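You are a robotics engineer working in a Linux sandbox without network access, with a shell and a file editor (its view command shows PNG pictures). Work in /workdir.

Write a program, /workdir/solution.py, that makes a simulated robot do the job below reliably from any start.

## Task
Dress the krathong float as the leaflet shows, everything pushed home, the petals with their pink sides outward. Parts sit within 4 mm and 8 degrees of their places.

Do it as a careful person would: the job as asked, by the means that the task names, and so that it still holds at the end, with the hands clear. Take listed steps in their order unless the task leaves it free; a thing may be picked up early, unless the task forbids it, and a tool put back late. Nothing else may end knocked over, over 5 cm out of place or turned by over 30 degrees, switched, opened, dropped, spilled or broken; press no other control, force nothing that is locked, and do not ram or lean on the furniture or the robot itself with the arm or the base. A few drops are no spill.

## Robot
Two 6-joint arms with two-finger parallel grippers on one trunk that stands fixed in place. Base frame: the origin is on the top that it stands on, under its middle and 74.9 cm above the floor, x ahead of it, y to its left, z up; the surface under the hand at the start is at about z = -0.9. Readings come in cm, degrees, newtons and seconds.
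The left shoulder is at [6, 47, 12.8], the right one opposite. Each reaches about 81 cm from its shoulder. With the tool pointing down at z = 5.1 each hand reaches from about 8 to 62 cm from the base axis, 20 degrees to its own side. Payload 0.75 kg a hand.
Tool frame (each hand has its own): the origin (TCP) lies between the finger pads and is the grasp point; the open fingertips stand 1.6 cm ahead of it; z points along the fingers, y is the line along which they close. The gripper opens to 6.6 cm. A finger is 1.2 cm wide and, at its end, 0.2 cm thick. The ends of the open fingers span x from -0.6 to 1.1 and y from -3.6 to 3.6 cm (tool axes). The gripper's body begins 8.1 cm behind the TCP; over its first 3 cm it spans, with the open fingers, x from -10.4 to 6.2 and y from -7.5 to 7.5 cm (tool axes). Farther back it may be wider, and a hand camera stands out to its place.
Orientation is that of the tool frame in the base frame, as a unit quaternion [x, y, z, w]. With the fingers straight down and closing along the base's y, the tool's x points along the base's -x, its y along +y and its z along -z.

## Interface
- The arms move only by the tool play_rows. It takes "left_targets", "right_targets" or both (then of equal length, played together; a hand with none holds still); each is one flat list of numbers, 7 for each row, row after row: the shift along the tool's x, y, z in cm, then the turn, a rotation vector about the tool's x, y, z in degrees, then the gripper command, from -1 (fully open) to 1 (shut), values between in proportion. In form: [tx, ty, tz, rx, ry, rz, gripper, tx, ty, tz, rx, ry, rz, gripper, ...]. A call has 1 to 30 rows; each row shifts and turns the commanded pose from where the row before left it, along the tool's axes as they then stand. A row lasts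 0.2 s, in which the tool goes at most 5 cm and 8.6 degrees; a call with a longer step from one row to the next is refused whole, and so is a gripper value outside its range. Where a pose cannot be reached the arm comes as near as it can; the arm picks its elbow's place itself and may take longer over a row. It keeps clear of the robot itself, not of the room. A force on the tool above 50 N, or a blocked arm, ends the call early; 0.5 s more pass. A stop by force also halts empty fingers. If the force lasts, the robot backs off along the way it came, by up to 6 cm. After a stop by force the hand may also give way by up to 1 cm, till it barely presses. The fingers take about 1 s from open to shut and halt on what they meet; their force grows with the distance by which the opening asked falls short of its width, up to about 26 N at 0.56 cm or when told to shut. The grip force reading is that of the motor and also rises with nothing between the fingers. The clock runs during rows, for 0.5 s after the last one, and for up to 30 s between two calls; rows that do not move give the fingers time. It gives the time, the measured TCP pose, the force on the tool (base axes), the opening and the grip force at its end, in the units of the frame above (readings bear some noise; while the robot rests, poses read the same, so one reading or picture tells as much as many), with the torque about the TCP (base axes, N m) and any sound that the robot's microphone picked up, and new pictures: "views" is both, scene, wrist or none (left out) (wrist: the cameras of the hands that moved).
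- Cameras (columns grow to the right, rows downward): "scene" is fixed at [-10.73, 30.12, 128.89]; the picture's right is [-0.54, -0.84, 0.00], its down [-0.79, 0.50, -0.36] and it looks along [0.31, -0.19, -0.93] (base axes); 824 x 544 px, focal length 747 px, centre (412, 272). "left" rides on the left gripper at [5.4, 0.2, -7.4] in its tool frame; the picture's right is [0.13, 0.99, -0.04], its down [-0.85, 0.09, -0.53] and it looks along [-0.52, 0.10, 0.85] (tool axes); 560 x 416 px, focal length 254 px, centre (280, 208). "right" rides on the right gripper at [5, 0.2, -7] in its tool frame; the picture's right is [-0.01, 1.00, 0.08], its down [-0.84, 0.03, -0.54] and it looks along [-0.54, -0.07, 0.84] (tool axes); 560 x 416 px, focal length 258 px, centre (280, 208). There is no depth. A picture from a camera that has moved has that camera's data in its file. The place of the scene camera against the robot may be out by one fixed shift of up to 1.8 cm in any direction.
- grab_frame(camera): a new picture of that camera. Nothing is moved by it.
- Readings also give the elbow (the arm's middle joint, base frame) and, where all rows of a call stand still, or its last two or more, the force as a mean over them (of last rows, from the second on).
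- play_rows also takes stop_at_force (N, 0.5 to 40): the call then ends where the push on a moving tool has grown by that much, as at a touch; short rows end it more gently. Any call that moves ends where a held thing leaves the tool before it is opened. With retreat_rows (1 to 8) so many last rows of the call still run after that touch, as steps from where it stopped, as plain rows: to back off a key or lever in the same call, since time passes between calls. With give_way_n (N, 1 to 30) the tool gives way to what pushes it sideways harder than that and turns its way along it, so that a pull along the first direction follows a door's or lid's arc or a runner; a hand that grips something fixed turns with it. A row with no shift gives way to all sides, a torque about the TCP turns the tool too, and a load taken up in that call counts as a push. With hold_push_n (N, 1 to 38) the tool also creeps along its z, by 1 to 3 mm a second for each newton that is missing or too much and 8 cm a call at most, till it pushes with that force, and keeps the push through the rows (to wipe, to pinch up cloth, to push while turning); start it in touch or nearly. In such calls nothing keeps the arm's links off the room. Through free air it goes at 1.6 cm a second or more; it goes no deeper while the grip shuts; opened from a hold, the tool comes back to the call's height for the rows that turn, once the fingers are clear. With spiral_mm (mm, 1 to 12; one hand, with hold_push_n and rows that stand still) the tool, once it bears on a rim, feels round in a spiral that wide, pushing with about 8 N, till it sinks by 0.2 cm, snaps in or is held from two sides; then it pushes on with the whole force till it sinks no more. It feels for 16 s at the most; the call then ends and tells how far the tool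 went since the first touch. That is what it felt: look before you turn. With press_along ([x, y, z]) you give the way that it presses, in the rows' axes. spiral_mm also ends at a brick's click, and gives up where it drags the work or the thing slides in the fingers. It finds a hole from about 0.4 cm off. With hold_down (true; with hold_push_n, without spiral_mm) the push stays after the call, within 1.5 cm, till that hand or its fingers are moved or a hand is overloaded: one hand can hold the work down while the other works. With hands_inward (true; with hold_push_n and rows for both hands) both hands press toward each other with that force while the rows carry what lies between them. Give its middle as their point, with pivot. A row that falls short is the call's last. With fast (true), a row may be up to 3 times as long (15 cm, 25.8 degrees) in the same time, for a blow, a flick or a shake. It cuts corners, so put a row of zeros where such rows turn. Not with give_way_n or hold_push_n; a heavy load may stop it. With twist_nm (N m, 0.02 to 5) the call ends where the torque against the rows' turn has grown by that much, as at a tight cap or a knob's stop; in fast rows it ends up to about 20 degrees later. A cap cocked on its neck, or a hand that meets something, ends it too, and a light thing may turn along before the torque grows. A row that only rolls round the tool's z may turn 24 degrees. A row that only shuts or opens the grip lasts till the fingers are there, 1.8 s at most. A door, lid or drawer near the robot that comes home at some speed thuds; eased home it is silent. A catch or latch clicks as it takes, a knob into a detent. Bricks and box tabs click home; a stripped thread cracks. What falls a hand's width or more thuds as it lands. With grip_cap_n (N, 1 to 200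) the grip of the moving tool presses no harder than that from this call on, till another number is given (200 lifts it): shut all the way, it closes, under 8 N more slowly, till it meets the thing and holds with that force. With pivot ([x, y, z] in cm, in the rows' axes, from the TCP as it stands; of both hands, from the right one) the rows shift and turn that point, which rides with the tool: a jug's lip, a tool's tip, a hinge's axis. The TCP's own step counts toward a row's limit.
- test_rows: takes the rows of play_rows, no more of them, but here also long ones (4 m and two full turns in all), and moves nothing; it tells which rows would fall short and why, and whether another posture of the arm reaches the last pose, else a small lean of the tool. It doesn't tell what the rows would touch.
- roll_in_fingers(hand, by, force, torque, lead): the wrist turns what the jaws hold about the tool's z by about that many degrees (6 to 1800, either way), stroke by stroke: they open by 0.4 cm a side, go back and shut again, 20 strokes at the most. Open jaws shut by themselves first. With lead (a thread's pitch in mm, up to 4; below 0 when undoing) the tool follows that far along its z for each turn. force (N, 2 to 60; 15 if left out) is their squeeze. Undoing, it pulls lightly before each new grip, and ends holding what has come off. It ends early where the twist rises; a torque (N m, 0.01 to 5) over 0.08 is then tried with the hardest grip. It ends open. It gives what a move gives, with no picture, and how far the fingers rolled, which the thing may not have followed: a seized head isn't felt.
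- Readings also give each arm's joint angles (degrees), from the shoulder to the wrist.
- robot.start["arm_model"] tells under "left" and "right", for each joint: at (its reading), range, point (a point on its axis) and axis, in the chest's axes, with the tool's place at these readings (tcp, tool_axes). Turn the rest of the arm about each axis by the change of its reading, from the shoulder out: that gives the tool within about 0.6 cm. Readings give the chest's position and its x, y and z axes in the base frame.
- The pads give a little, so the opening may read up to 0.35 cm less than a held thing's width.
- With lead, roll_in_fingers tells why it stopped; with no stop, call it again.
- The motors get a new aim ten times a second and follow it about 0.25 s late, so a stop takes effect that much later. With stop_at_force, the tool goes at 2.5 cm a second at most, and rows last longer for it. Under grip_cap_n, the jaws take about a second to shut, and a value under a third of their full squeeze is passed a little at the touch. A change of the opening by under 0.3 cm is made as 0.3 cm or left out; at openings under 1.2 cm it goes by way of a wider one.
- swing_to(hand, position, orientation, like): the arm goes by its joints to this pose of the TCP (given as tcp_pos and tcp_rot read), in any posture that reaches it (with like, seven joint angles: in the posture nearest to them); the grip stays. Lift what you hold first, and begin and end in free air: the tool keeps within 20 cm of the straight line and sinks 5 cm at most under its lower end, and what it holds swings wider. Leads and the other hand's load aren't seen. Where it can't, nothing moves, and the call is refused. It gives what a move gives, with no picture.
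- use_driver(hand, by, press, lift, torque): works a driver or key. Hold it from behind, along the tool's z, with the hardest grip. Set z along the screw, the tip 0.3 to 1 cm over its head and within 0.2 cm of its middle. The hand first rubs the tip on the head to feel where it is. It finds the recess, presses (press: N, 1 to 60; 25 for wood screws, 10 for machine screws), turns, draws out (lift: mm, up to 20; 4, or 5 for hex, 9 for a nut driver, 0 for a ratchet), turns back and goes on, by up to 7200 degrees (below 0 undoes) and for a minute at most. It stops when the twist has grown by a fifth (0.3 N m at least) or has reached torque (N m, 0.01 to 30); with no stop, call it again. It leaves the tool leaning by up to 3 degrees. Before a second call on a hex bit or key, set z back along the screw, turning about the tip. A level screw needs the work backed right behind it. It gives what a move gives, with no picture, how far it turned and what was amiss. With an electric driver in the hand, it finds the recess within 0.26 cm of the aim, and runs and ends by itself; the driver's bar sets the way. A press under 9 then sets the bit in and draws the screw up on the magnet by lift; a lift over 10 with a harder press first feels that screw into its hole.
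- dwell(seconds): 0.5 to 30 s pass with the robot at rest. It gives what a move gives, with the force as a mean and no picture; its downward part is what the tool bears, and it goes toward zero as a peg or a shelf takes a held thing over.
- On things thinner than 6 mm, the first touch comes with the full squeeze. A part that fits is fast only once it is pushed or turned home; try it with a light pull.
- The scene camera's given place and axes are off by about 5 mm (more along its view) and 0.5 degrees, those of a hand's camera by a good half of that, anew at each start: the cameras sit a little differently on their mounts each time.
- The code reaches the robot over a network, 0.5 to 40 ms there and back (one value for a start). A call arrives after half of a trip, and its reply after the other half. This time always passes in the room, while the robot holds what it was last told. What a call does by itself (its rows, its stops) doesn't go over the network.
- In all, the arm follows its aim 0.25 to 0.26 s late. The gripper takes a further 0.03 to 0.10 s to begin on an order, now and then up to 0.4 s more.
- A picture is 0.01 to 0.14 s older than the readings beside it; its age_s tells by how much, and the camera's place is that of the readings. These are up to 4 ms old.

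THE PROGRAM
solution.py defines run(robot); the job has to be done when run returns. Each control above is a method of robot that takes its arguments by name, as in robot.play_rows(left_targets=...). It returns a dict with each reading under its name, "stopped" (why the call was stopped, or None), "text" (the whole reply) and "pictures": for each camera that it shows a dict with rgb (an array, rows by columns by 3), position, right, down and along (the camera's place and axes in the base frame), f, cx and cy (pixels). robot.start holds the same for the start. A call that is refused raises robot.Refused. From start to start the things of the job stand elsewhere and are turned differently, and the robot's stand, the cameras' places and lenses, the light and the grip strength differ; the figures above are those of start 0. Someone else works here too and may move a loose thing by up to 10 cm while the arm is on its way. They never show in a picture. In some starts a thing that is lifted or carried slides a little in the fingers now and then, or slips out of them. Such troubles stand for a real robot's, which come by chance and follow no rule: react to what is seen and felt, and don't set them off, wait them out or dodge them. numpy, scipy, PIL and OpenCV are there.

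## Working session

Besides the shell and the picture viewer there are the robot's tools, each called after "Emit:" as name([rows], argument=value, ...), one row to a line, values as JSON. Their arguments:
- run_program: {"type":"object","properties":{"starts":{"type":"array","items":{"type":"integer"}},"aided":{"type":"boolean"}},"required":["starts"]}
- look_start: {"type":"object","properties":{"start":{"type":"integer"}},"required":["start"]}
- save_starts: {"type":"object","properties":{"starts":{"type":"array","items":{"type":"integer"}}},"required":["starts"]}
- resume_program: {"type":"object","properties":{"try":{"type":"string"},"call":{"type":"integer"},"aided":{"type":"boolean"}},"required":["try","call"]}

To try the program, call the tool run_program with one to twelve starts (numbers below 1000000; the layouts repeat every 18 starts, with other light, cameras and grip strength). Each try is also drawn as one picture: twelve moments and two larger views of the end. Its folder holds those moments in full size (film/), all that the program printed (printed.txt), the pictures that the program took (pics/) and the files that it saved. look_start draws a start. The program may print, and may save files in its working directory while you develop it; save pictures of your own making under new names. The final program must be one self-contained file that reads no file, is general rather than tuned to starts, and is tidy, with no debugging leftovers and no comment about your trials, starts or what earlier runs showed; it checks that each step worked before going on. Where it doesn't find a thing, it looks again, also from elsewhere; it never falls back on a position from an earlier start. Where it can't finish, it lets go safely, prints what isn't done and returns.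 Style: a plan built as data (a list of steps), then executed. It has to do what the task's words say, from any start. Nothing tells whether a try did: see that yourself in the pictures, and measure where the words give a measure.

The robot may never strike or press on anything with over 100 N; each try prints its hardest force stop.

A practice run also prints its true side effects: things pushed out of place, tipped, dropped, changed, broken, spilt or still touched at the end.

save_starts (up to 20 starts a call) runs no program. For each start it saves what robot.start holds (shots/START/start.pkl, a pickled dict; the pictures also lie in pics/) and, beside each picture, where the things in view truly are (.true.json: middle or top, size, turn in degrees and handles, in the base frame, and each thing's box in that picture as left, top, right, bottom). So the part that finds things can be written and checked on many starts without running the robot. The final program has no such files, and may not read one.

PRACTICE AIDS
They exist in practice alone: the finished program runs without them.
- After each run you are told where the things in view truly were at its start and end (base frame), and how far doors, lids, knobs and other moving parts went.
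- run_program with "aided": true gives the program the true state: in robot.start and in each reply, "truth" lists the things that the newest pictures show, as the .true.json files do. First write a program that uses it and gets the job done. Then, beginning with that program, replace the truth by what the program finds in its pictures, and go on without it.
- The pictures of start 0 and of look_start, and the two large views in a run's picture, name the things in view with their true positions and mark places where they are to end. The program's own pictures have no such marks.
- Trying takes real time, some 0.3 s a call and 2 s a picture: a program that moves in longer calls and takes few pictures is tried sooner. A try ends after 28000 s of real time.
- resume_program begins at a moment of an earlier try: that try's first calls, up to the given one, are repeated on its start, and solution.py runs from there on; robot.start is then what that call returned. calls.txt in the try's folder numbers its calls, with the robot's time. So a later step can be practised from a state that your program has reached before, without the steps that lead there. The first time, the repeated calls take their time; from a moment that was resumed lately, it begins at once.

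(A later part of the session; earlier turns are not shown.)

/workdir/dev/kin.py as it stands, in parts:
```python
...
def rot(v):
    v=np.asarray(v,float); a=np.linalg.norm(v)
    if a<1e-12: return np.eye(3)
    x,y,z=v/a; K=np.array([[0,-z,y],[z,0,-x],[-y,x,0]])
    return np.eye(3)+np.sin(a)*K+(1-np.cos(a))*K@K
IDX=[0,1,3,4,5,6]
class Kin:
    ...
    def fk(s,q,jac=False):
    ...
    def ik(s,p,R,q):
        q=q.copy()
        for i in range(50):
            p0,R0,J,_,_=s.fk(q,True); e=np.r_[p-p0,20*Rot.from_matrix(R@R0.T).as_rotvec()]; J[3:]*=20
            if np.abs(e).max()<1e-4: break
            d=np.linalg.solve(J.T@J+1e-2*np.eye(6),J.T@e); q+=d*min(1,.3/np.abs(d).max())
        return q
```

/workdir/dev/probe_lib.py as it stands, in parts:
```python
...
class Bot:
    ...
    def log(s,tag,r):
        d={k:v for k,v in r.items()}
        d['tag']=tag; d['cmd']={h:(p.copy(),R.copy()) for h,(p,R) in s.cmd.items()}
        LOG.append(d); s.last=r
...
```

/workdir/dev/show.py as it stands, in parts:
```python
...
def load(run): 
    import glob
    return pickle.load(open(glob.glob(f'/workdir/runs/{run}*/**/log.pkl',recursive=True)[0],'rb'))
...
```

```bash
cd /workdir; cat > dev/fl.py <<'E'
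import sys; sys.path.insert(0,'/workdir/dev')
from kin import *; from show import *
from scipy.optimize import least_squares
np.set_printoptions(suppress=True,linewidth=220,precision=2)
def blobs(rgb):
    g=rgb[:,:,1].astype(np.float32)
    bg=cv2.morphologyEx(cv2.GaussianBlur(g,(0,0),1),cv2.MORPH_CLOSE,cv2.getStructuringElement(cv2.MORPH_ELLIPSE,(35,35)))
    m=(g<0.6*bg).astype(np.uint8)
    n,lab,st,ce=cv2.connectedComponentsWithStats(m); out=[]
    for i in range(1,n):
        x,y,w,h,a=st[i]
        if a<3 or a>900 or x<5 or y<5 or x+w>555 or y+h>411: continue
        sl=np.s_[y-4:y+h+4,x-4:x+w+4]; mm=(lab[sl]==i).astype(np.uint8)
        d2=cv2.dilate(mm,np.ones((5,5)))>0; ring=(cv2.dilate(mm,np.ones((9,9)))>0)&~d2
        c=np.median(rgb[sl][ring],axis=0)
        if not(c[1]>.95*c[0] and c[1]>c[2]*1.0 and c[0]>.6*c[1] and c[1]>50) or g[sl][ring].std()>.12*c[1]: continue
        wt=np.clip((0.85-g[sl]/c[1])/.7,0,1)*d2; yy,xx=np.mgrid[sl]
        if wt.sum()<.5: continue
        out.append([(wt*xx).sum()/wt.sum(),(wt*yy).sum()/wt.sum(),wt.sum()])
    return np.array(out).reshape(-1,3)
def pol(r,a): a=np.radians(a); return np.c_[r*np.cos(a),r*np.sin(a),0*a]
MOD=np.vstack([[0,0,0],pol(8.4,np.arange(8)*45.),pol(5.084,np.arange(5)*72.),pol(2.251,np.arange(3)*120.)])
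AR=np.array([1.09]+[.41]*8+[.126]*5+[.058]*3)
def camR(p): return Rot.from_matrix(np.c_[p['right'],p['down'],p['along']]).as_matrix()
def match(p,z,s):
    B=blobs(p['rgb']); R=camR(p); o=p['position']
    d=np.c_[(B[:,:2]-[279.5,207.5])/p['f'],np.ones(len(B))]@R.T
    t=(z-o[2])/d[:,2]; W=o+d*t[:,None]; A=B[:,2]/p['f']**2*t**3/(o[2]-z)
    w=W[:,0]+1j*W[:,1]; m=(MOD[:,0]+1j*MOD[:,1])*s
    comp=abs(np.log(np.maximum(A,1e-6)[:,None]/AR))<.6
    I,J=np.nonzero(comp); a,b=np.triu_indices(len(I),1)
    dw=w[I[a]]-w[I[b]]; dm=m[J[a]]-m[J[b]]; ok=(abs(dm)>4)&(abs(abs(dw)-abs(dm))<.2*abs(dm))
    if not ok.any(): return None
    k=dw[ok]/dm[ok]; t0=w[I[a[ok]]]-k*m[J[a[ok]]]
    D=abs(k[:,None]*m[J]+t0[:,None]-w[I]); sc=np.clip(1-(D/.8)**2,0,1).sum(1); D=D[sc.argmax()]
    i,j=I[D<.7],J[D<.7]
    if len(i)<7: return None
    return B[i,:2],j
def pnp(p,uv,X,intr=(0,0,0,0)):
    R=camR(p); o=p['position']
    def res(d):
        Y=(X-o-d[:3])@(rot(d[3:])@R); u=Y[:,:2]/Y[:,2:]; u=u*(1+intr[0]*(u**2).sum(1))[:,None]
        return (u*(p['f']+intr[1])+[279.5+intr[2],207.5+intr[3]]-uv).ravel()
    r=least_squares(res,np.zeros(6)); r=least_squares(res,r.x,loss='soft_l1',f_scale=.2)
    return o+r.x[:3],rot(r.x[3:])@R,r.fun
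E
cat > dev/a3.py <<'E'
from fl import *
run=sys.argv[1]; L=load(run)
t=[t for t in L[0]['truth'] if 'float' in t['name']][0] if isinstance(L[0]['truth'],list) else None
s=t['size'][0]/19.9; C=np.array([*t['centre'][:2],t['foot_top_z'][1]]); X=MOD*s@rot([0,0,np.radians(t['yaw']+90)]).T+C
KK={h:Kin(L[0],h) for h in('left','right')}; out=[]
for n,e in enumerate(L[2:]):
    h=list(e['pictures'])[0] if e.get('pictures') else 'right'; K=KK[h]
    p=np.array(e[h+'_tcp_pos']); R=Rot.from_quat(e[h+'_tcp_rot']).as_matrix()
    q=np.radians(np.array(e[h+'_joint angles'])[IDX]); qc=K.ik(*e['cmd'][h],q)
    d=dict(tag=e['tag'],h=h,q=q,qc=qc,p=p,R=R,F=e[h+'_contact_force'],T=e[h+'_wrist_torque'],cmd=e['cmd'][h])
    if e.get('pictures'):
        pic=e['pictures'][h]; m=match(pic,C[2],s)
        if m is not None:
            o,Rc,f=pnp(pic,m[0],X[m[1]]); dR=Rc@camR(pic).T; pt=o+dR@(p-pic['position']); Rt=dR@R
            d.update(dq=K.ik(pt,Rt,q)-K.ik(p,R,q),pt=pt,Rt=Rt,rms=np.sqrt((f**2).mean()),uv=m[0],j=m[1],pic={k:v for k,v in pic.items() if k!='rgb'})
    out.append(d)
pickle.dump((out,{k:v for k,v in L[0].items() if k!='pictures'},X,s,C),open(f'/workdir/dev/id_{run}.pkl','wb'))
if len(sys.argv)>2:
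  q0=out[0]['qc']
  for j in range(6):
    D=[d for d in out if d['tag']==f'j{j}']
    print(j,'cmd',np.degrees([d['qc'][j]-q0[j] for d in D]).round(1)); print(j,'got',np.degrees([d['q'][j]-q0[j] for d in D]).round(1))
    print('  dq_j',np.degrees([d['dq'][j] for d in D if 'dq' in d]),'ptp all',np.ptp(np.degrees([d['dq'] for d in D if 'dq' in d]),axis=0),'ptp q',np.ptp(np.degrees([d['q'] for d in D]),axis=0))
  for d in out:
    if d['tag']=='rand' and 'dq' in d: print(d['h'][0],np.degrees(d['q']).round(0),'e',np.degrees(d['q']-d['qc']).round(1),'dq',np.degrees(d['dq']).round(1),'dp',d['pt']-d['p'],round(d['rms'],2))
E
cd dev; python3 a3.py 005_start0 v; python3 a3.py 005_start14
```

```text
0 cmd [ 0.3  0.5  0.8  1.   1.3  1.5  1.3  1.   0.8  0.5  0.3  0.  -0.2 -0.5 -0.7 -1.  -1.2 -1.5 -1.2 -1.  -0.7 -0.5 -0.2  0. ]
0 got [ 0.1  0.3  0.6  0.9  1.1  1.4  1.4  1.2  1.   0.8  0.4  0.2 -0.1 -0.3 -0.6 -0.8 -1.  -1.3 -1.3 -1.1 -0.9 -0.6 -0.4 -0.2]
  dq_j [-2.38 -2.4  -2.44 -2.4  -2.42 -2.4  -2.37 -2.4 ] ptp all [0.07 0.23 0.47 0.1  0.27 0.1 ] ptp q [2.7 0.1 0.5 0.  0.6 0.3]
1 cmd [ 0.4  0.8  1.2  1.6  2.   2.4  2.   1.6  1.2  0.8  0.4 -0.  -0.4 -0.8 -1.2 -1.6 -2.  -2.4 -2.  -1.6 -1.2 -0.8 -0.4 -0. ]
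1 got [ 0.1  0.6  1.2  1.2  2.   2.   2.1  2.1  2.1  2.1  2.1  2.   1.6  1.5  0.6  0.6  0.4 -0.2 -0.5 -0.4 -0.5 -0.5 -0.4 -0.2]
  dq_j [-0.96 -0.95 -0.91 -1.01 -0.94 -1.04 -1.01 -0.93] ptp all [0.05 0.13 0.25 0.06 0.17 0.05] ptp q [0.1 2.6 1.  0.  0.9 0.2]
2 cmd [ 0.5  1.   1.5  2.   2.5  3.   2.5  2.   1.5  1.   0.5  0.  -0.5 -1.  -1.5 -2.  -2.5 -3.  -2.5 -2.  -1.5 -1.  -0.5  0. ]
2 got [-0.3  0.1  0.5  0.8  1.5  2.4  1.8  1.7  1.   0.6  0.1 -0.4 -0.9 -1.8 -2.4 -2.4 -3.1 -3.2 -3.3 -3.2 -2.3 -2.2 -1.  -0.9]
  dq_j [1.95 1.94 2.23 2.21 2.47 2.65 2.66 2.16] ptp all [0.06 0.33 0.72 0.16 0.43 0.11] ptp q [0.  0.6 5.7 0.  0.7 0. ]
3 cmd [ 0.6  1.2  1.8  2.4  3.   3.6  3.   2.4  1.8  1.2  0.6 -0.  -0.6 -1.2 -1.8 -2.4 -3.  -3.6 -3.  -2.4 -1.8 -1.2 -0.6 -0. ]
3 got [ 0.2  1.   1.3  2.2  2.5  3.4  3.   2.5  2.   1.4  0.8  0.1 -0.5 -1.1 -1.7 -2.3 -2.9 -3.4 -3.2 -2.9 -2.1 -1.6 -1.2 -0.3]
  dq_j [6.18 6.14 6.19 6.21 6.23 6.23 6.15 6.15] ptp all [0.06 0.17 0.36 0.1  0.26 0.17] ptp q [0.  0.2 0.7 6.8 0.6 0.3]
4 cmd [ 0.6  1.2  1.8  2.4  3.   3.6  3.   2.4  1.8  1.2  0.6 -0.  -0.6 -1.2 -1.8 -2.4 -3.  -3.6 -3.  -2.4 -1.8 -1.2 -0.6 -0. ]
4 got [ 0.7  1.5  2.2  2.2  3.3  4.   3.3  3.3  2.6  1.9  1.2  0.4 -0.1 -0.6 -1.  -1.9 -2.5 -2.9 -2.8 -2.2 -1.5 -0.8 -0.6  0.6]
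  dq_j [-0.58 -0.45 -0.43 -0.56 -0.43 -0.57 -0.58 -0.67] ptp all [0.1  0.26 0.4  0.19 0.24 0.12] ptp q [0.  0.1 0.9 0.1 6.9 0. ]
5 cmd [ 0.8  1.6  2.4  3.2  4.   4.8  4.   3.2  2.4  1.6  0.8  0.  -0.8 -1.6 -2.4 -3.2 -4.  -4.8 -4.  -3.2 -2.4 -1.6 -0.8 -0. ]
5 got [ 0.5  1.6  2.1  3.2  3.9  4.5  4.6  3.5  2.8  1.9  1.1  0.3 -0.4 -1.1 -2.1 -2.9 -3.7 -4.4 -3.9 -3.5 -2.4 -1.9 -0.8 -0.3]
  dq_j [-5.61 -5.64 -5.57 -5.59 -5.58 -5.59 -5.55 -5.62] ptp all [0.06 0.13 0.27 0.06 0.22 0.09] ptp q [0.  0.  0.8 0.  0.8 9. ]
r [ 59.  21.  89. -13.  49. -73.] e [ 0.3  1.6 -0.3 -0.2  0.1  0.1] dq [-2.5 -0.3  0.9  6.3 -0.1 -5.4] dp [ 0.25 -0.86 -0.52] 0.08
r [54. 19. 89. 16. 54. 26.] e [-0.2 -0.7  0.5  0.2 -0.3 -0.6] dq [-2.6 -0.   0.4  6.6  0.5 -5.8] dp [ 0.4  -0.23  0.28] 0.08
r [ 77.  25.  84. -36.  57. 126.] e [-0.  -0.8  0.9 -0.6 -0.7  0.6] dq [-2.7 -0.6  1.7  5.9 -0.5 -5.1] dp [ 0.59 -1.5  -1.24] 0.11
r [ 52.   8. 112.   8.  27. -57.] e [ 0.2  1.2  0.4  0.2 -0.3 -0.3] dq [-2.7  0.1  0.2  7.3  0.3 -6.4] dp [ 0.79 -0.66 -0.1 ] 0.05
r [65. 42. 39. -1. 97. 77.] e [ 0.2 -0.7  0.5 -0.3 -0.5 -0. ] dq [-2.5 -1.4  3.2  6.3 -1.1 -5.7] dp [-0.05 -0.61 -0.26] 0.05
r [ 69.  25.  72. -11.  62. 136.] e [-0.1  1.7 -0.4 -0.1 -0.   0. ] dq [-2.6 -0.6  1.7  6.5 -0.5 -5.7] dp [ 0.24 -0.81 -0.67] 0.07
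r [ 60.  11. 104.   5.  38.  30.] e [ 0.4  1.3 -0.2 -0.5  0.1  0.7] dq [-2.7  0.1  0.3  6.8  0.4 -6.1] dp [ 0.6  -0.51 -0.12] 0.1
r [ 56.  26.  71.   2.  78. -11.] e [ 0.1 -0.7  0.5 -0.1 -0.1  0.5] dq [-2.4 -0.3  0.9  6.2  0.1 -5.5] dp [-0.18 -0.28 -0.08] 0.07
r [58. 22. 81. 10. 61. 63.] e [-0.3  1.7 -0.5 -0.1  0.4 -0.2] dq [-2.7 -0.2  0.7  6.7  0.4 -6. ] dp [ 0.25 -0.31  0.19] 0.08
r [ 67.  17.  95. -13.  49.  54.] e [-0.2  1.5 -0.2 -0.2 -0.1  0.4] dq [-2.7 -0.2  0.7  6.4  0.1 -5.7] dp [ 0.3  -0.85 -0.59] 0.09
r [  46.   29.   66.   11.   73. -102.] e [ 0.  -0.4  0.3  0.3 -0.   0.2] dq [-2.4 -0.4  1.1  6.5 -0.2 -5.7] dp [ 0.   -0.21  0.23] 0.07
r [61. 32. 61.  1. 84. 42.] e [-0.2 -0.4  0.2 -0.2 -0.  -0.3] dq [-2.5 -0.6  1.5  6.3 -0.2 -5.7] dp [-0.14 -0.41 -0.14] 0.07
r [ 73.  16. 101. -38.  49.  39.] e [-0.3  1.4 -0.4  0.2  0.2 -0.2] dq [-2.6 -0.2  0.8  5.8  0.1 -5.1] dp [ 0.47 -1.43 -1.08] 0.08
r [ 49.  26.  77.  10.  62. -93.] e [ 0.1 -0.6  0.4 -0.2 -0.2  0. ] dq [-2.4 -0.3  0.8  6.5  0.  -5.7] dp [ 0.18 -0.31  0.18] 0.08
r [ 56.  23.  78.  -7.  66. -63.] e [-0.4  1.6 -0.3  0.2 -0.5 -0.4] dq [-2.4 -0.3  0.9  6.3 -0.1 -5.4] dp [-0.11 -0.49 -0.45] 0.07
r [ 48.  26.  66.   4.  76. -87.] e [ 0.1 -0.7  0.6 -0.  -0.4  0.2] dq [-2.4 -0.4  1.2  6.5 -0.3 -5.7] dp [-0.14 -0.23 -0.05] 0.07
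r [ 71.  24.  72. -11.  74.  78.] e [-0.2 -0.4  0.2 -0.2  0.  -0.2] dq [-2.6 -0.5  1.5  6.3 -0.3 -5.6] dp [-0.02 -0.72 -0.7 ] 0.08
r [ 48.  20.  85.  13.  63. -48.] e [ 0.2 -0.5  0.3 -0.3 -0.1  0.6] dq [-2.5 -0.   0.4  6.4  0.4 -5.6] dp [ 0.18 -0.1   0.3 ] 0.06
r [54. 19. 88. 19. 57. 51.] e [-0.1  1.7 -0.6 -0.3  0.3  0.3] dq [-2.7 -0.   0.5  6.7  0.5 -6. ] dp [ 0.41 -0.18  0.4 ] 0.07
r [ 61.   5. 114.  -7.  33.  18.] e [-0.   1.2 -0.5 -0.5  0.5  0.7] dq [-2.8  0.1  0.3  6.7  0.3 -6. ] dp [ 0.61 -0.71 -0.38] 0.05
r [60. 12. 91.  4. 61. 31.] e [ 0.3 -0.5  0.3 -0.6  0.1  0.2] dq [-2.7 -0.   0.7  6.5  0.2 -5.9] dp [ 0.05 -0.26 -0.14] 0.06
l [ 50.  31.  56.  -1.  89. -81.] e [ 0.3 -0.5  0.5 -0.3 -0.1  0.1] dq [-0.8 -0.4  2.1  3.  -0.8  3.5] dp [-0.53  0.14 -0.75] 0.07
l [ 50.  39.  42.  -1.  98. -82.] e [ 0.3 -0.6  0.6 -0.4 -0.3  0.4] dq [-0.8 -0.9  3.   3.  -1.1  3.4] dp [-0.53  0.2  -0.68] 0.06
l [ 54.  26.  69.  -4.  82. -49.] e [ 0.1  1.5 -0.2 -0.1 -0.   0. ] dq [-0.8  0.5  0.6  3.  -0.3  3.5] dp [-0.37 -0.09 -0.76] 0.06
l [  44.   21.   80.   11.   65. -103.] e [ 0.3  1.4 -0.1 -0.3 -0.   0.2] dq [-0.8  0.   1.3  3.2 -0.4  3.1] dp [-0.44 -0.   -0.53] 0.09
l [60. 15. 88. -2. 69. 22.] e [-0.   1.3  0.3 -0.3 -0.2  0.1] dq [-1.3  1.6 -1.2  2.9  0.5  3.1] dp [ 0.27 -0.31 -0.65] 0.05
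l [57. 29. 68. -1. 81. -4.] e [ 0.2 -0.7  0.8 -0.3 -0.4  0.4] dq [-1.   1.2 -0.8  3.   0.4  3.2] dp [ 0.   -0.21 -0.63] 0.1
l [  38.   22.   85.   28.   58. -124.] e [ 0.1 -0.9  0.8  0.2 -0.4 -0.3] dq [-0.7  0.1  1.1  3.5 -0.2  2.6] dp [-0.31 -0.09 -0.24] 0.08
l [  38.   22.   92.   39.   49. -148.] e [-0.2  1.3 -0.3 -0.2  0.5  0.1] dq [-0.8  0.3  0.9  3.8  0.   2.2] dp [-0.07 -0.01 -0.18] 0.06
l [  49.   28.   66.    3.   73. -114.] e [-0.2 -0.6  0.4  0.2  0.  -0.4] dq [-1.1 -0.4  2.1  3.2 -0.7  3. ] dp [-0.39  0.38 -0.75] 0.07
l [  50.   33.   61.    4.   77. -112.] e [-0.  -0.7  0.9 -0.1 -0.3 -0.3] dq [-1.  -0.7  2.5  3.1 -0.9  3. ] dp [-0.43  0.41 -0.63] 0.09
l [ 52.  26.  72.   2.  79. -40.] e [ 0.   1.6 -0.4  0.   0.  -0.3] dq [-0.8  0.7  0.1  3.   0.1  3.4] dp [-0.32 -0.22 -0.55] 0.09
l [ 67.   8. 110. -18.  33.  76.] e [ 0.2  1.2 -0.3 -0.8  0.5  0.6] dq [-2.   1.6 -1.7  3.2  0.9  2.3] dp [ 1.15  0.08 -0.53] 0.15
l [ 54.   9. 104.  -9.  35. -86.] e [ 0.3 -0.7  0.4 -0.1  0.5  0.2] dq [-0.9  0.9  0.4  2.8 -0.3  3.5] dp [ 0.07  0.27 -1.02] 0.07
l [ 54.  15.  94.  -3.  49. -69.] e [ 0.2 -0.6  0.5 -0.2  0.2 -0.1] dq [-0.8  0.7  0.3  2.9 -0.1  3.5] dp [-0.16  0.06 -0.81] 0.1
l [  64.   31.   62.   -8.   76. -175.] e [-4.  -7.1 14.   3.9 -7.8 38.6] dq [-1.9 -0.3  2.   3.1 -0.5  2.6] dp [ 0.42  0.93 -0.9 ] 0.07
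l [  64.   29.   72.   -8.   67. -174.] e [-1.9 -4.5 12.8  2.1 -7.5 39.9] dq [-2.  -0.1  1.4  3.1 -0.2  2.4] dp [ 0.47  0.96 -0.81] 0.1
l [  64.   29.   72.   -8.   66. -175.] e [  0.   -2.7  14.   -6.9 -21.2 114. ] dq [-2.  -0.   1.3  3.1 -0.1  2.4] dp [ 0.48  0.94 -0.82] 0.09
l [  64.   29.   73.   -8.   66. -175.] e [ 24.4  10.  -23.5 -47.2  22.3 -26.1] dq [-1.9 -0.1  1.4  3.1 -0.3  2.5] dp [ 0.45  0.93 -0.83] 0.08
l [ 74.   7. 106. -42.  56. -40.] e [ 18.5  -1.2   9.5 -43.7  -3.7 -36.8] dq [-1.5  1.1  0.3  2.4 -0.4  3.9] dp [ 0.37  0.61 -1.38] 0.06
l [ 64.   1. 114. -20.  45. -24.] e [  6.1   0.7  -1.8 -32.   10.5 -53.2] dq [-1.   1.5 -0.5  2.6 -0.1  3.7] dp [ 0.16 -0.05 -0.95] 0.08
l [ 59.  -5. 126. -18.  27. -31.] e [ -8.1  -3.6   4.1  -1.    1.8 -91. ] dq [-0.6  1.8 -0.8  1.8  0.1  4.8] dp [ 0.28 -0.15 -0.81] 0.09
l [  80.   31.   69.  -38.   74. -150.] e [ 33.2  -1.8  12.3 -45.2  -5.9 -31.3] dq [-2.2 -0.6  2.   2.8 -0.5  3.2] dp [ 0.93  1.35 -1.13] 0.08
```

```bash
cd /workdir/dev; cat > a4.py <<'E'
from fl import *
for run in ['005_start0','005_start14']:
  out,st,X,s,C=pickle.load(open(f'id_{run}.pkl','rb'))
  for h in ('right','left'):
    K=Kin(st,h); D=[d for d in out if d['h']==h and 'dq' in d and d['rms']<.3]
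    D=[d for i,d in enumerate(D) if d['tag']=='rand' or i%4==0]
    for d in D:
        d['qq']=K.ik(d['p'],d['R'],d['q']); _,_,J,P,A=K.fk(d['qq'],True)
        # gravity torque by rough masses
        ms=[(.8,(P[1]+P[2])/2,1),(.8,(P[2]+P[4])/2,2),(.9,P[4]*.6+d['p']*.4-d['R'][:,0]*1.0,5)]
        d['tau']=np.array([sum(m*9.81*np.dot(np.cross(c-P[j],[0,0,-1]),A[j])/100 for m,c,l in ms if l>=j) for j in range(6)])
        d['oc']=d['R'].T@(d['pic']['position']-d['p']); d['Rc']=d['R'].T@camR(d['pic'])
    oc=np.mean([d['oc'] for d in D],0); Rc=Rot.from_matrix([d['Rc'] for d in D]).mean().as_matrix()
    names=dict(off=5,camp=3,camr=3,base=3,baser=3,sc=1,intr=4,flex=5,link=3)
    def run_fit(use):
        def un(x):
            P={k:np.zeros(n) for k,n in names.items()};i=0
            for k in use: P[k]=x[i:i+names[k]]; i+=names[k]
            return P
        def res(x):
            P=un(x); o=[]; XX=(X-C)*(1+P['sc'])@rot(P['baser']).T+C+P['base']; it=P['intr']
            for d in D:
                q=d['qq']+np.r_[P['off'],0]+np.r_[0,P['flex']]*d['tau']; p,R,_,PP,_=K.fk(q,True)
                p=p+P['link'][0]*(PP[2]-PP[1])+P['link'][1]*(PP[4]-PP[2])
                Y=(XX[d['j']]-p-R@(oc+P['camp']))@(R@rot(P['camr'])@Rc); u=Y[:,:2]/Y[:,2:]; u=u*(1+it[0]*(u**2).sum(1))[:,None]
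                o.append((u*(d['pic']['f']+it[1])+[279.5+it[2],207.5+it[3]]-d['uv']).ravel())
            return np.concatenate(o+[x*1e-2])
        r=least_squares(res,np.zeros(sum(names[k] for k in use)),method='lm'); P=un(r.x)
        print(run,h,'rms px',np.sqrt((r.fun**2).mean()).round(2),{k:(np.degrees(P[k]) if k in('off','camr','baser','flex') else P[k]*(100 if k in('sc','link') else 1)).round(2).tolist() for k in use})
    run_fit(['off','camp','camr'])
    run_fit(['off','camp','camr','flex'])
    run_fit(['off','camp','camr','base','sc','baser'])
    run_fit(['off','camp','camr','base','sc','baser','flex','intr'])
E
python3 a4.py
```

```text
005_start0 right rms px 0.71 {'off': [-2.65, 0.43, -0.55, 6.66, 1.61], 'camp': [0.04, -0.48, 0.08], 'camr': [0.16, -0.23, -5.59]}
005_start0 right rms px 0.47 {'off': [-2.61, -0.65, 0.21, 6.59, 1.03], 'camp': [-0.0, -0.45, 0.15], 'camr': [0.24, -0.02, -5.6], 'flex': [0.07, 0.02, -0.35, -0.95, 2.05]}
005_start0 right rms px 0.27 {'off': [-2.5, 0.8, -0.06, 6.59, 0.63], 'camp': [0.07, -0.37, 0.08], 'camr': [0.08, 0.11, -4.75], 'base': [0.02, 0.25, -0.85], 'sc': [1.62], 'baser': [-0.46, 0.78, -0.77]}
005_start0 right rms px 0.27 {'off': [-2.5, 1.44, -0.09, 6.57, 0.65], 'camp': [0.09, -0.36, 0.02], 'camr': [0.07, 0.14, -4.75], 'base': [-0.05, 0.12, -1.5], 'sc': [1.67], 'baser': [-1.04, 1.15, -0.78], 'flex': [0.0, 0.01, 0.27, -0.08, -0.03], 'intr': [0.0, 0.49, 0.11, -0.04]}
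005_start0 left rms px 0.42 {'off': [-1.4, -0.12, -0.1, 2.85, 1.01], 'camp': [-0.4, -0.65, 0.83], 'camr': [-0.1, -0.27, -2.97]}
005_start0 left rms px 0.33 {'off': [-1.38, -0.08, 0.71, 2.81, 1.07], 'camp': [-0.39, -0.66, 0.82], 'camr': [-0.08, -0.32, -2.99], 'flex': [0.01, -0.25, -0.08, 0.57, -2.27]}
005_start0 left rms px 0.23 {'off': [-1.43, 0.29, -0.1, 2.89, 1.1], 'camp': [-0.28, -0.64, 0.4], 'camr': [-0.03, -0.14, -3.1], 'base': [-0.04, 0.11, -0.25], 'sc': [1.69], 'baser': [0.32, 0.13, 0.22]}
005_start0 left rms px 0.21 {'off': [-1.3, -0.35, 0.32, 2.89, 1.13], 'camp': [-0.25, -0.63, 0.33], 'camr': [0.11, -0.07, -3.09], 'base': [-0.1, -0.0, 0.27], 'sc': [1.64], 'baser': [-0.08, -0.08, 0.14], 'flex': [0.02, -0.11, -0.26, 0.06, -0.52], 'intr': [0.01, 0.53, -0.3, -0.31]}
005_start14 right rms px 0.54 {'off': [-0.92, 0.13, -0.03, 1.25, 1.2], 'camp': [-0.39, 0.06, 0.44], 'camr': [0.13, -0.49, 0.65]}
005_start14 right rms px 0.5 {'off': [-0.93, 0.64, -0.42, 1.28, 1.34], 'camp': [-0.37, 0.06, 0.28], 'camr': [0.14, -0.52, 0.64], 'flex': [-0.02, 0.03, -0.49, -0.02, -3.01]}
005_start14 right rms px 0.36 {'off': [-0.83, 0.86, 0.04, 1.18, 1.34], 'camp': [-0.19, 0.17, -0.02], 'camr': [0.05, -0.54, 1.46], 'base': [-0.21, -0.17, -0.6], 'sc': [1.78], 'baser': [-0.44, 0.53, -0.73]}
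005_start14 right rms px 0.36 {'off': [-1.0, 0.42, -0.03, 1.19, 1.44], 'camp': [-0.15, 0.17, -0.17], 'camr': [-0.05, -0.3, 1.42], 'base': [-0.06, -0.25, -0.17], 'sc': [1.76], 'baser': [-0.19, 0.36, -0.91], 'flex': [0.01, 0.02, -0.27, -0.21, -0.87], 'intr': [0.01, 0.92, 0.43, -1.17]}
005_start14 left rms px 0.6 {'off': [1.39, 0.5, -0.17, -1.72, -2.04], 'camp': [-0.12, -0.15, 0.06], 'camr': [0.23, 0.24, -2.42]}
005_start14 left rms px 0.51 {'off': [1.35, -0.2, -1.0, -1.63, -2.28], 'camp': [-0.12, -0.12, 0.13], 'camr': [0.35, 0.24, -2.37], 'flex': [0.06, 0.3, 0.14, -0.22, 1.75]}
005_start14 left rms px 0.25 {'off': [1.32, 0.46, -0.06, -1.44, -2.48], 'camp': [0.02, 0.06, -0.07], 'camr': [0.13, 0.21, -1.16], 'base': [0.06, -0.22, -0.13], 'sc': [1.76], 'baser': [0.07, 0.2, -1.27]}
005_start14 left rms px 0.24 {'off': [1.33, 0.01, 0.28, -1.44, -2.46], 'camp': [0.05, 0.08, -0.13], 'camr': [0.31, 0.32, -1.09], 'base': [0.04, -0.2, 0.07], 'sc': [1.68], 'baser': [-0.06, 0.16, -1.25], 'flex': [0.03, -0.07, -0.02, 0.04, -0.72], 'intr': [0.01, 0.85, -0.55, -0.68]}
```

```bash
cd /workdir/dev
cat > a5.py <<'E'
from fl import *
for run in ['005_start0','005_start14']:
  out,st,X,s,C=pickle.load(open(f'id_{run}.pkl','rb')); K=Kin(st,'right')
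  D=[d for d in out if d['tag'][0]=='j']
  E=np.array([np.degrees(K.ik(d['p'],d['R'],d['q'])-d['qc']) for d in D]); F=np.array([d['F']+d['T'] for d in D])
  if run.endswith('14'):
    for d,e,f in list(zip(D,E,F))[18:66]:
      J=K.fk(d['q'],True)[2]; print(d['tag'],e,(d['p']-d['cmd'][0])@rot([0,0,1.0]),'F',f[:3]@rot([0,0,1.0]),f[3:]@rot([0,0,1.0]),J[:3].T[:3]@f[:3]/100)
  for h in('right','left'):
    K=Kin(st,h); E=np.array([np.degrees(K.ik(d['p'],d['R'],d['q'])-d['qc']) for d in out if d['tag']=='rand' and d['h']==h][:14]); print(run,h,E.min(0),E.max(0))
E
python3 a5.py
```

```text
005_start0 right [-0.32 -0.74 -0.52 -0.61 -0.63 -0.54] [0.36 1.71 0.81 0.37 0.37 0.8 ]
005_start0 left [-0.2  -0.71 -0.38 -0.75 -0.51 -0.35] [0.31 1.6  0.88 0.11 0.48 0.56]
j0 [-0.06 -0.39 -0.15 -0.01  0.29  0.1 ] [-0.07 -0.06  0.45] F [-14.67   0.45  -4.6 ] [ 0.06 -0.09  0.01] [0.13 2.25 3.84]
j0 [-0.11 -0.45  0.01 -0.01  0.18  0.29] [-0.08 -0.11  0.42] F [-0.1   0.89  1.8 ] [0.06 0.17 0.04] [ 0.48 -0.98 -0.52]
j0 [-0.14 -0.43  0.02 -0.01  0.16  0.1 ] [-0.07 -0.14  0.4 ] F [-10.32   0.15  -2.1 ] [ 0.03 -0.11 -0.01] [0.04 0.98 2.37]
j0 [-0.15 -0.41 -0.05 -0.02  0.2   0.09] [-0.07 -0.15  0.41] F [-1.99 -1.16  1.6 ] [0.06 0.15 0.01] [-0.63 -0.9  -0.14]
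j0 [-0.2  -0.22 -0.36  0.04  0.43  0.15] [-0.05 -0.17  0.4 ] F [-2.61 -0.37  0.6 ] [ 0.07  0.14 -0.03] [-0.2  -0.37  0.26]
j0 [-0.1  -0.41 -0.04 -0.02  0.19  0.13] [-0.07 -0.1   0.41] F [-6.35  0.08 -0.3 ] [0.04 0.1  0.03] [0.07 0.06 1.16]
j1 [-0.08 -0.42 -0.31  0.    0.33  0.15] [-0.03 -0.07  0.56] F [-14.82  -0.24  -4.3 ] [ 0.06 -0.2  -0.02] [-0.08  2.13  3.8 ]
j1 [-0.12 -0.55 -0.22  0.06  0.07  0.12] [ 0.03 -0.09  0.64] F [-7.56  0.49 -1.3 ] [ 0.01 -0.15 -0.01] [0.3  0.62 1.68]
j1 [-0.09 -0.66 -0.11  0.03  0.09  0.14] [-0.   -0.08  0.69] F [-4.66  0.22  0.8 ] [0.01 0.08 0.05] [ 0.14 -0.47  0.57]
j1 [-0.09 -0.82 -0.09  0.09 -0.09  0.15] [ 0.06 -0.05  0.82] F [ 1.64 -1.44  3.6 ] [0.03 0.22 0.02] [-0.79 -1.95 -1.35]
j1 [-0.1  -0.44  0.01  0.1  -0.04  0.14] [ 0.02 -0.06  0.41] F [-16.88   0.93  -3.8 ] [-0.  -0.2  0. ] [0.57 2.12 4.14]
j1 [-0.03 -0.56  0.01 -0.08  0.06  0.19] [-0.01 -0.06  0.53] F [-14.67   0.09  -2.5 ] [ 0.05 -0.05  0.01] [0.1  1.44 3.38]
j1 [-0.06 -0.04 -0.65 -0.08  0.6   0.17] [-0.   -0.08  0.38] F [-16.93  -0.65  -3.3 ] [ 0.01 -0.21  0.02] [-0.29  1.85  3.97]
j1 [-0.11  0.49 -0.76  0.02  0.52  0.22] [ 0.05 -0.1  -0.07] F [ 0.66 -0.29  0.2 ] [ 0.06 -0.03  0.02] [-0.16 -0.11 -0.18]
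j1 [-0.07  0.88 -0.51 -0.08  0.34  0.25] [ 0.04 -0.1  -0.57] F [13.14 -0.48  2.6 ] [0.1  0.2  0.03] [-0.3  -1.48 -3.11]
j1 [-0.1   1.31 -0.66 -0.06  0.71  0.23] [-0.04 -0.12 -0.9 ] F [-4.09  0.82 -3.1 ] [ 0.01 -0.09  0.  ] [0.46 1.7  1.63]
j1 [-0.1   1.66 -0.44  0.02  0.23  0.23] [ 0.06 -0.09 -1.35] F [18.33 -0.23  2.3 ] [-0.06  0.19 -0.01] [-0.19 -1.34 -3.95]
j1 [-0.07  2.04 -0.47 -0.12  0.49  0.25] [-0.02 -0.11 -1.69] F [-1.37 -0.64 -4.4 ] [-0.08 -0.23 -0.02] [-0.34  2.4   1.53]
j1 [-0.1   2.21 -0.32 -0.04  0.26  0.23] [ 0.03 -0.11 -1.93] F [ 6.    0.65 -2.6 ] [-0.02 -0.23  0.  ] [ 0.33  1.39 -0.31]
j1 [-0.08  2.29 -0.65 -0.06  0.65  0.25] [ 0.01 -0.09 -1.84] F [11.34 -0.08 -0.2 ] [-0.03  0.07  0.01] [-0.09  0.12 -1.93]
j1 [-0.07  2.19 -0.54 -0.09  0.53  0.15] [ 0.03 -0.1  -1.8 ] F [ 8.29 -0.5  -1.3 ] [-0.01 -0.03  0.01] [-0.3   0.75 -1.05]
j1 [-0.09  2.07 -0.26 -0.07  0.36 -0.02] [ 0.02 -0.11 -1.83] F [10.89 -0.85  0.3 ] [-0.06  0.14 -0.02] [-0.5  -0.07 -1.96]
j1 [-0.12  2.36 -0.58 -0.03  0.63 -0.05] [ 0.03 -0.12 -1.94] F [ 7.93 -0.14 -1.5 ] [-0.03  0.01  0.02] [-0.1   0.91 -0.9 ]
j1 [-0.11  1.85 -0.38  0.01  0.26 -0.04] [ 0.1  -0.1  -1.56] F [18.24 -1.01  3.3 ] [0.  0.2 0. ] [-0.61 -1.44 -4.02]
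j1 [-0.09  1.31  0.1   0.01 -0.08 -0.01] [ 0.06 -0.08 -1.3 ] F [ 2.79 -0.46 -2.5 ] [-0.06 -0.17 -0.01] [-0.26  1.41  0.28]
j1 [-0.1   0.84 -0.5  -0.05  0.49 -0.03] [ 0.01 -0.11 -0.54] F [-9.04 -1.29 -4.5 ] [ 0.07 -0.19  0.02] [-0.67  2.25  2.84]
j1 [-0.08  0.51 -0.19 -0.11  0.01 -0.01] [ 0.07 -0.11 -0.39] F [11.12 -0.11  3.7 ] [0.08 0.21 0.03] [-0.1  -1.8  -2.96]
j1 [-0.05  0.13 -0.01 -0.21 -0.13  0.  ] [ 0.05 -0.12 -0.12] F [-1.31 -0.37  0.3 ] [0.07 0.08 0.01] [-0.19 -0.19  0.13]
j1 [-0.08 -0.35 -0.23 -0.21  0.17 -0.03] [-0.   -0.15  0.45] F [-5.48  0.76  0.2 ] [0.07 0.1  0.04] [ 0.43 -0.22  0.85]
j1 [-0.07 -0.51 -0.21 -0.19  0.16 -0.02] [-0.01 -0.14  0.59] F [-8.44 -0.19  0.4 ] [0.08 0.02 0.  ] [-0.08 -0.37  1.29]
j2 [-0.05 -0.48 -0.44 -0.23  0.02  0.  ] [ 0.11 -0.13  0.68] F [3.73 0.49 3.3 ] [0.01 0.2  0.01] [ 0.25 -1.73 -1.62]
j2 [-0.06 -0.22 -1.03 -0.2   0.36 -0.  ] [ 0.18 -0.12  0.74] F [-5.74 -1.43 -0.9 ] [ 0.03 -0.19  0.02] [-0.76  0.4   1.24]
j2 [-0.08 -0.2  -0.81 -0.15  0.39  0.14] [ 0.11 -0.12  0.61] F [ 4.03 -1.1   3.6 ] [0.04 0.17 0.03] [-0.6  -1.9  -1.76]
j2 [-0.04 -0.2  -0.69 -0.25  0.49  0.17] [ 0.04 -0.12  0.54] F [-14.59  -0.22  -2.9 ] [ 0.01 -0.18  0.02] [-0.07  1.46  3.43]
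j2 [-0.03 -0.07 -0.87 -0.18  0.41  0.18] [ 0.13 -0.09  0.52] F [-4.8  -0.11 -0.6 ] [ 0.03 -0.14  0.02] [-0.05  0.3   1.03]
j2 [-0.04 -0.08 -0.3  -0.13  0.11  0.18] [ 0.06 -0.08  0.23] F [-3.95 -0.88 -1.5 ] [ 0.05 -0.17  0.02] [-0.46  0.81  1.17]
j2 [-0.06  0.04 -0.32  0.07  0.39  0.17] [-0.03 -0.04  0.13] F [-14.83   0.34  -3.5 ] [-0.13 -0.15 -0.01] [0.24 1.87 3.73]
j2 [-0.06 -0.09 -0.4  -0.02  0.49  0.17] [-0.05 -0.06  0.29] F [-16.34  -0.27  -3.6 ] [ 0.07 -0.23  0.02] [-0.09  1.86  3.97]
j2 [-0.05 -0.02 -0.68 -0.11  0.6   0.17] [ 0.   -0.09  0.38] F [-16.49  -0.6   -3.9 ] [ 0.09 -0.17  0.02] [-0.27  1.98  4.03]
j2 [-0.05  0.18 -0.72 -0.17  0.84  0.17] [-0.07 -0.1   0.21] F [-14.57  -0.44  -4.  ] [0.05 0.05 0.02] [-0.19  2.04  3.71]
j2 [-0.04 -0.    0.11 -0.05  0.22  0.18] [-0.11 -0.06 -0.05] F [-12.46  -0.04  -3.2 ] [-0.09  0.    0.06] [0.03 1.61 3.1 ]
j2 [-0.1  -0.   -0.11 -0.04  0.27  0.13] [-0.06 -0.11  0.06] F [-14.52  -0.89  -4.5 ] [ 0.05 -0.11  0.03] [-0.43  2.25  3.8 ]
j2 [-0.04  0.17 -0.46 -0.09  0.18  0.18] [ 0.08 -0.07  0.08] F [ 6.61 -0.86  3.2 ] [-0.05  0.23  0.01] [-0.5  -1.65 -2.07]
j2 [-0.07 -0.   -0.11 -0.01  0.18  0.16] [-0.03 -0.07  0.06] F [-14.84  -0.02  -4.5 ] [ 0.06 -0.22  0.01] [0.05 2.2  3.8 ]
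j2 [-0.07  0.19 -0.93 -0.14  0.86  0.15] [-0.03 -0.11  0.3 ] F [-5.98  0.44 -0.6 ] [0.07 0.17 0.01] [0.26 0.19 1.13]
j2 [ 0.06  0.25 -0.62 -0.34  0.45  0.35] [ 0.03 -0.06  0.09] F [5.08 0.05 3.4 ] [0.05 0.21 0.04] [ 0.01 -1.75 -1.84]
j2 [ 0.02  0.17 -1.   -0.08  0.71  0.35] [ 0.03 -0.    0.35] F [-16.55   0.78  -5.5 ] [-0.08 -0.23  0.03] [0.51 2.56 4.21]
j2 [ 0.05  0.41 -1.5  -0.21  1.02  0.35] [ 0.06 -0.03  0.38] F [-17.09  -0.4   -5.4 ] [ 0.07 -0.2   0.  ] [-0.14  2.45  4.22]
005_start14 right [-0.34 -0.84 -0.53 -0.5  -0.49 -0.76] [0.25 1.73 0.74 0.74 0.43 0.62]
005_start14 left [-0.26 -0.68 -0.6  -0.52 -0.45 -0.44] [0.31 2.   0.68 0.32 0.42 0.53]
```

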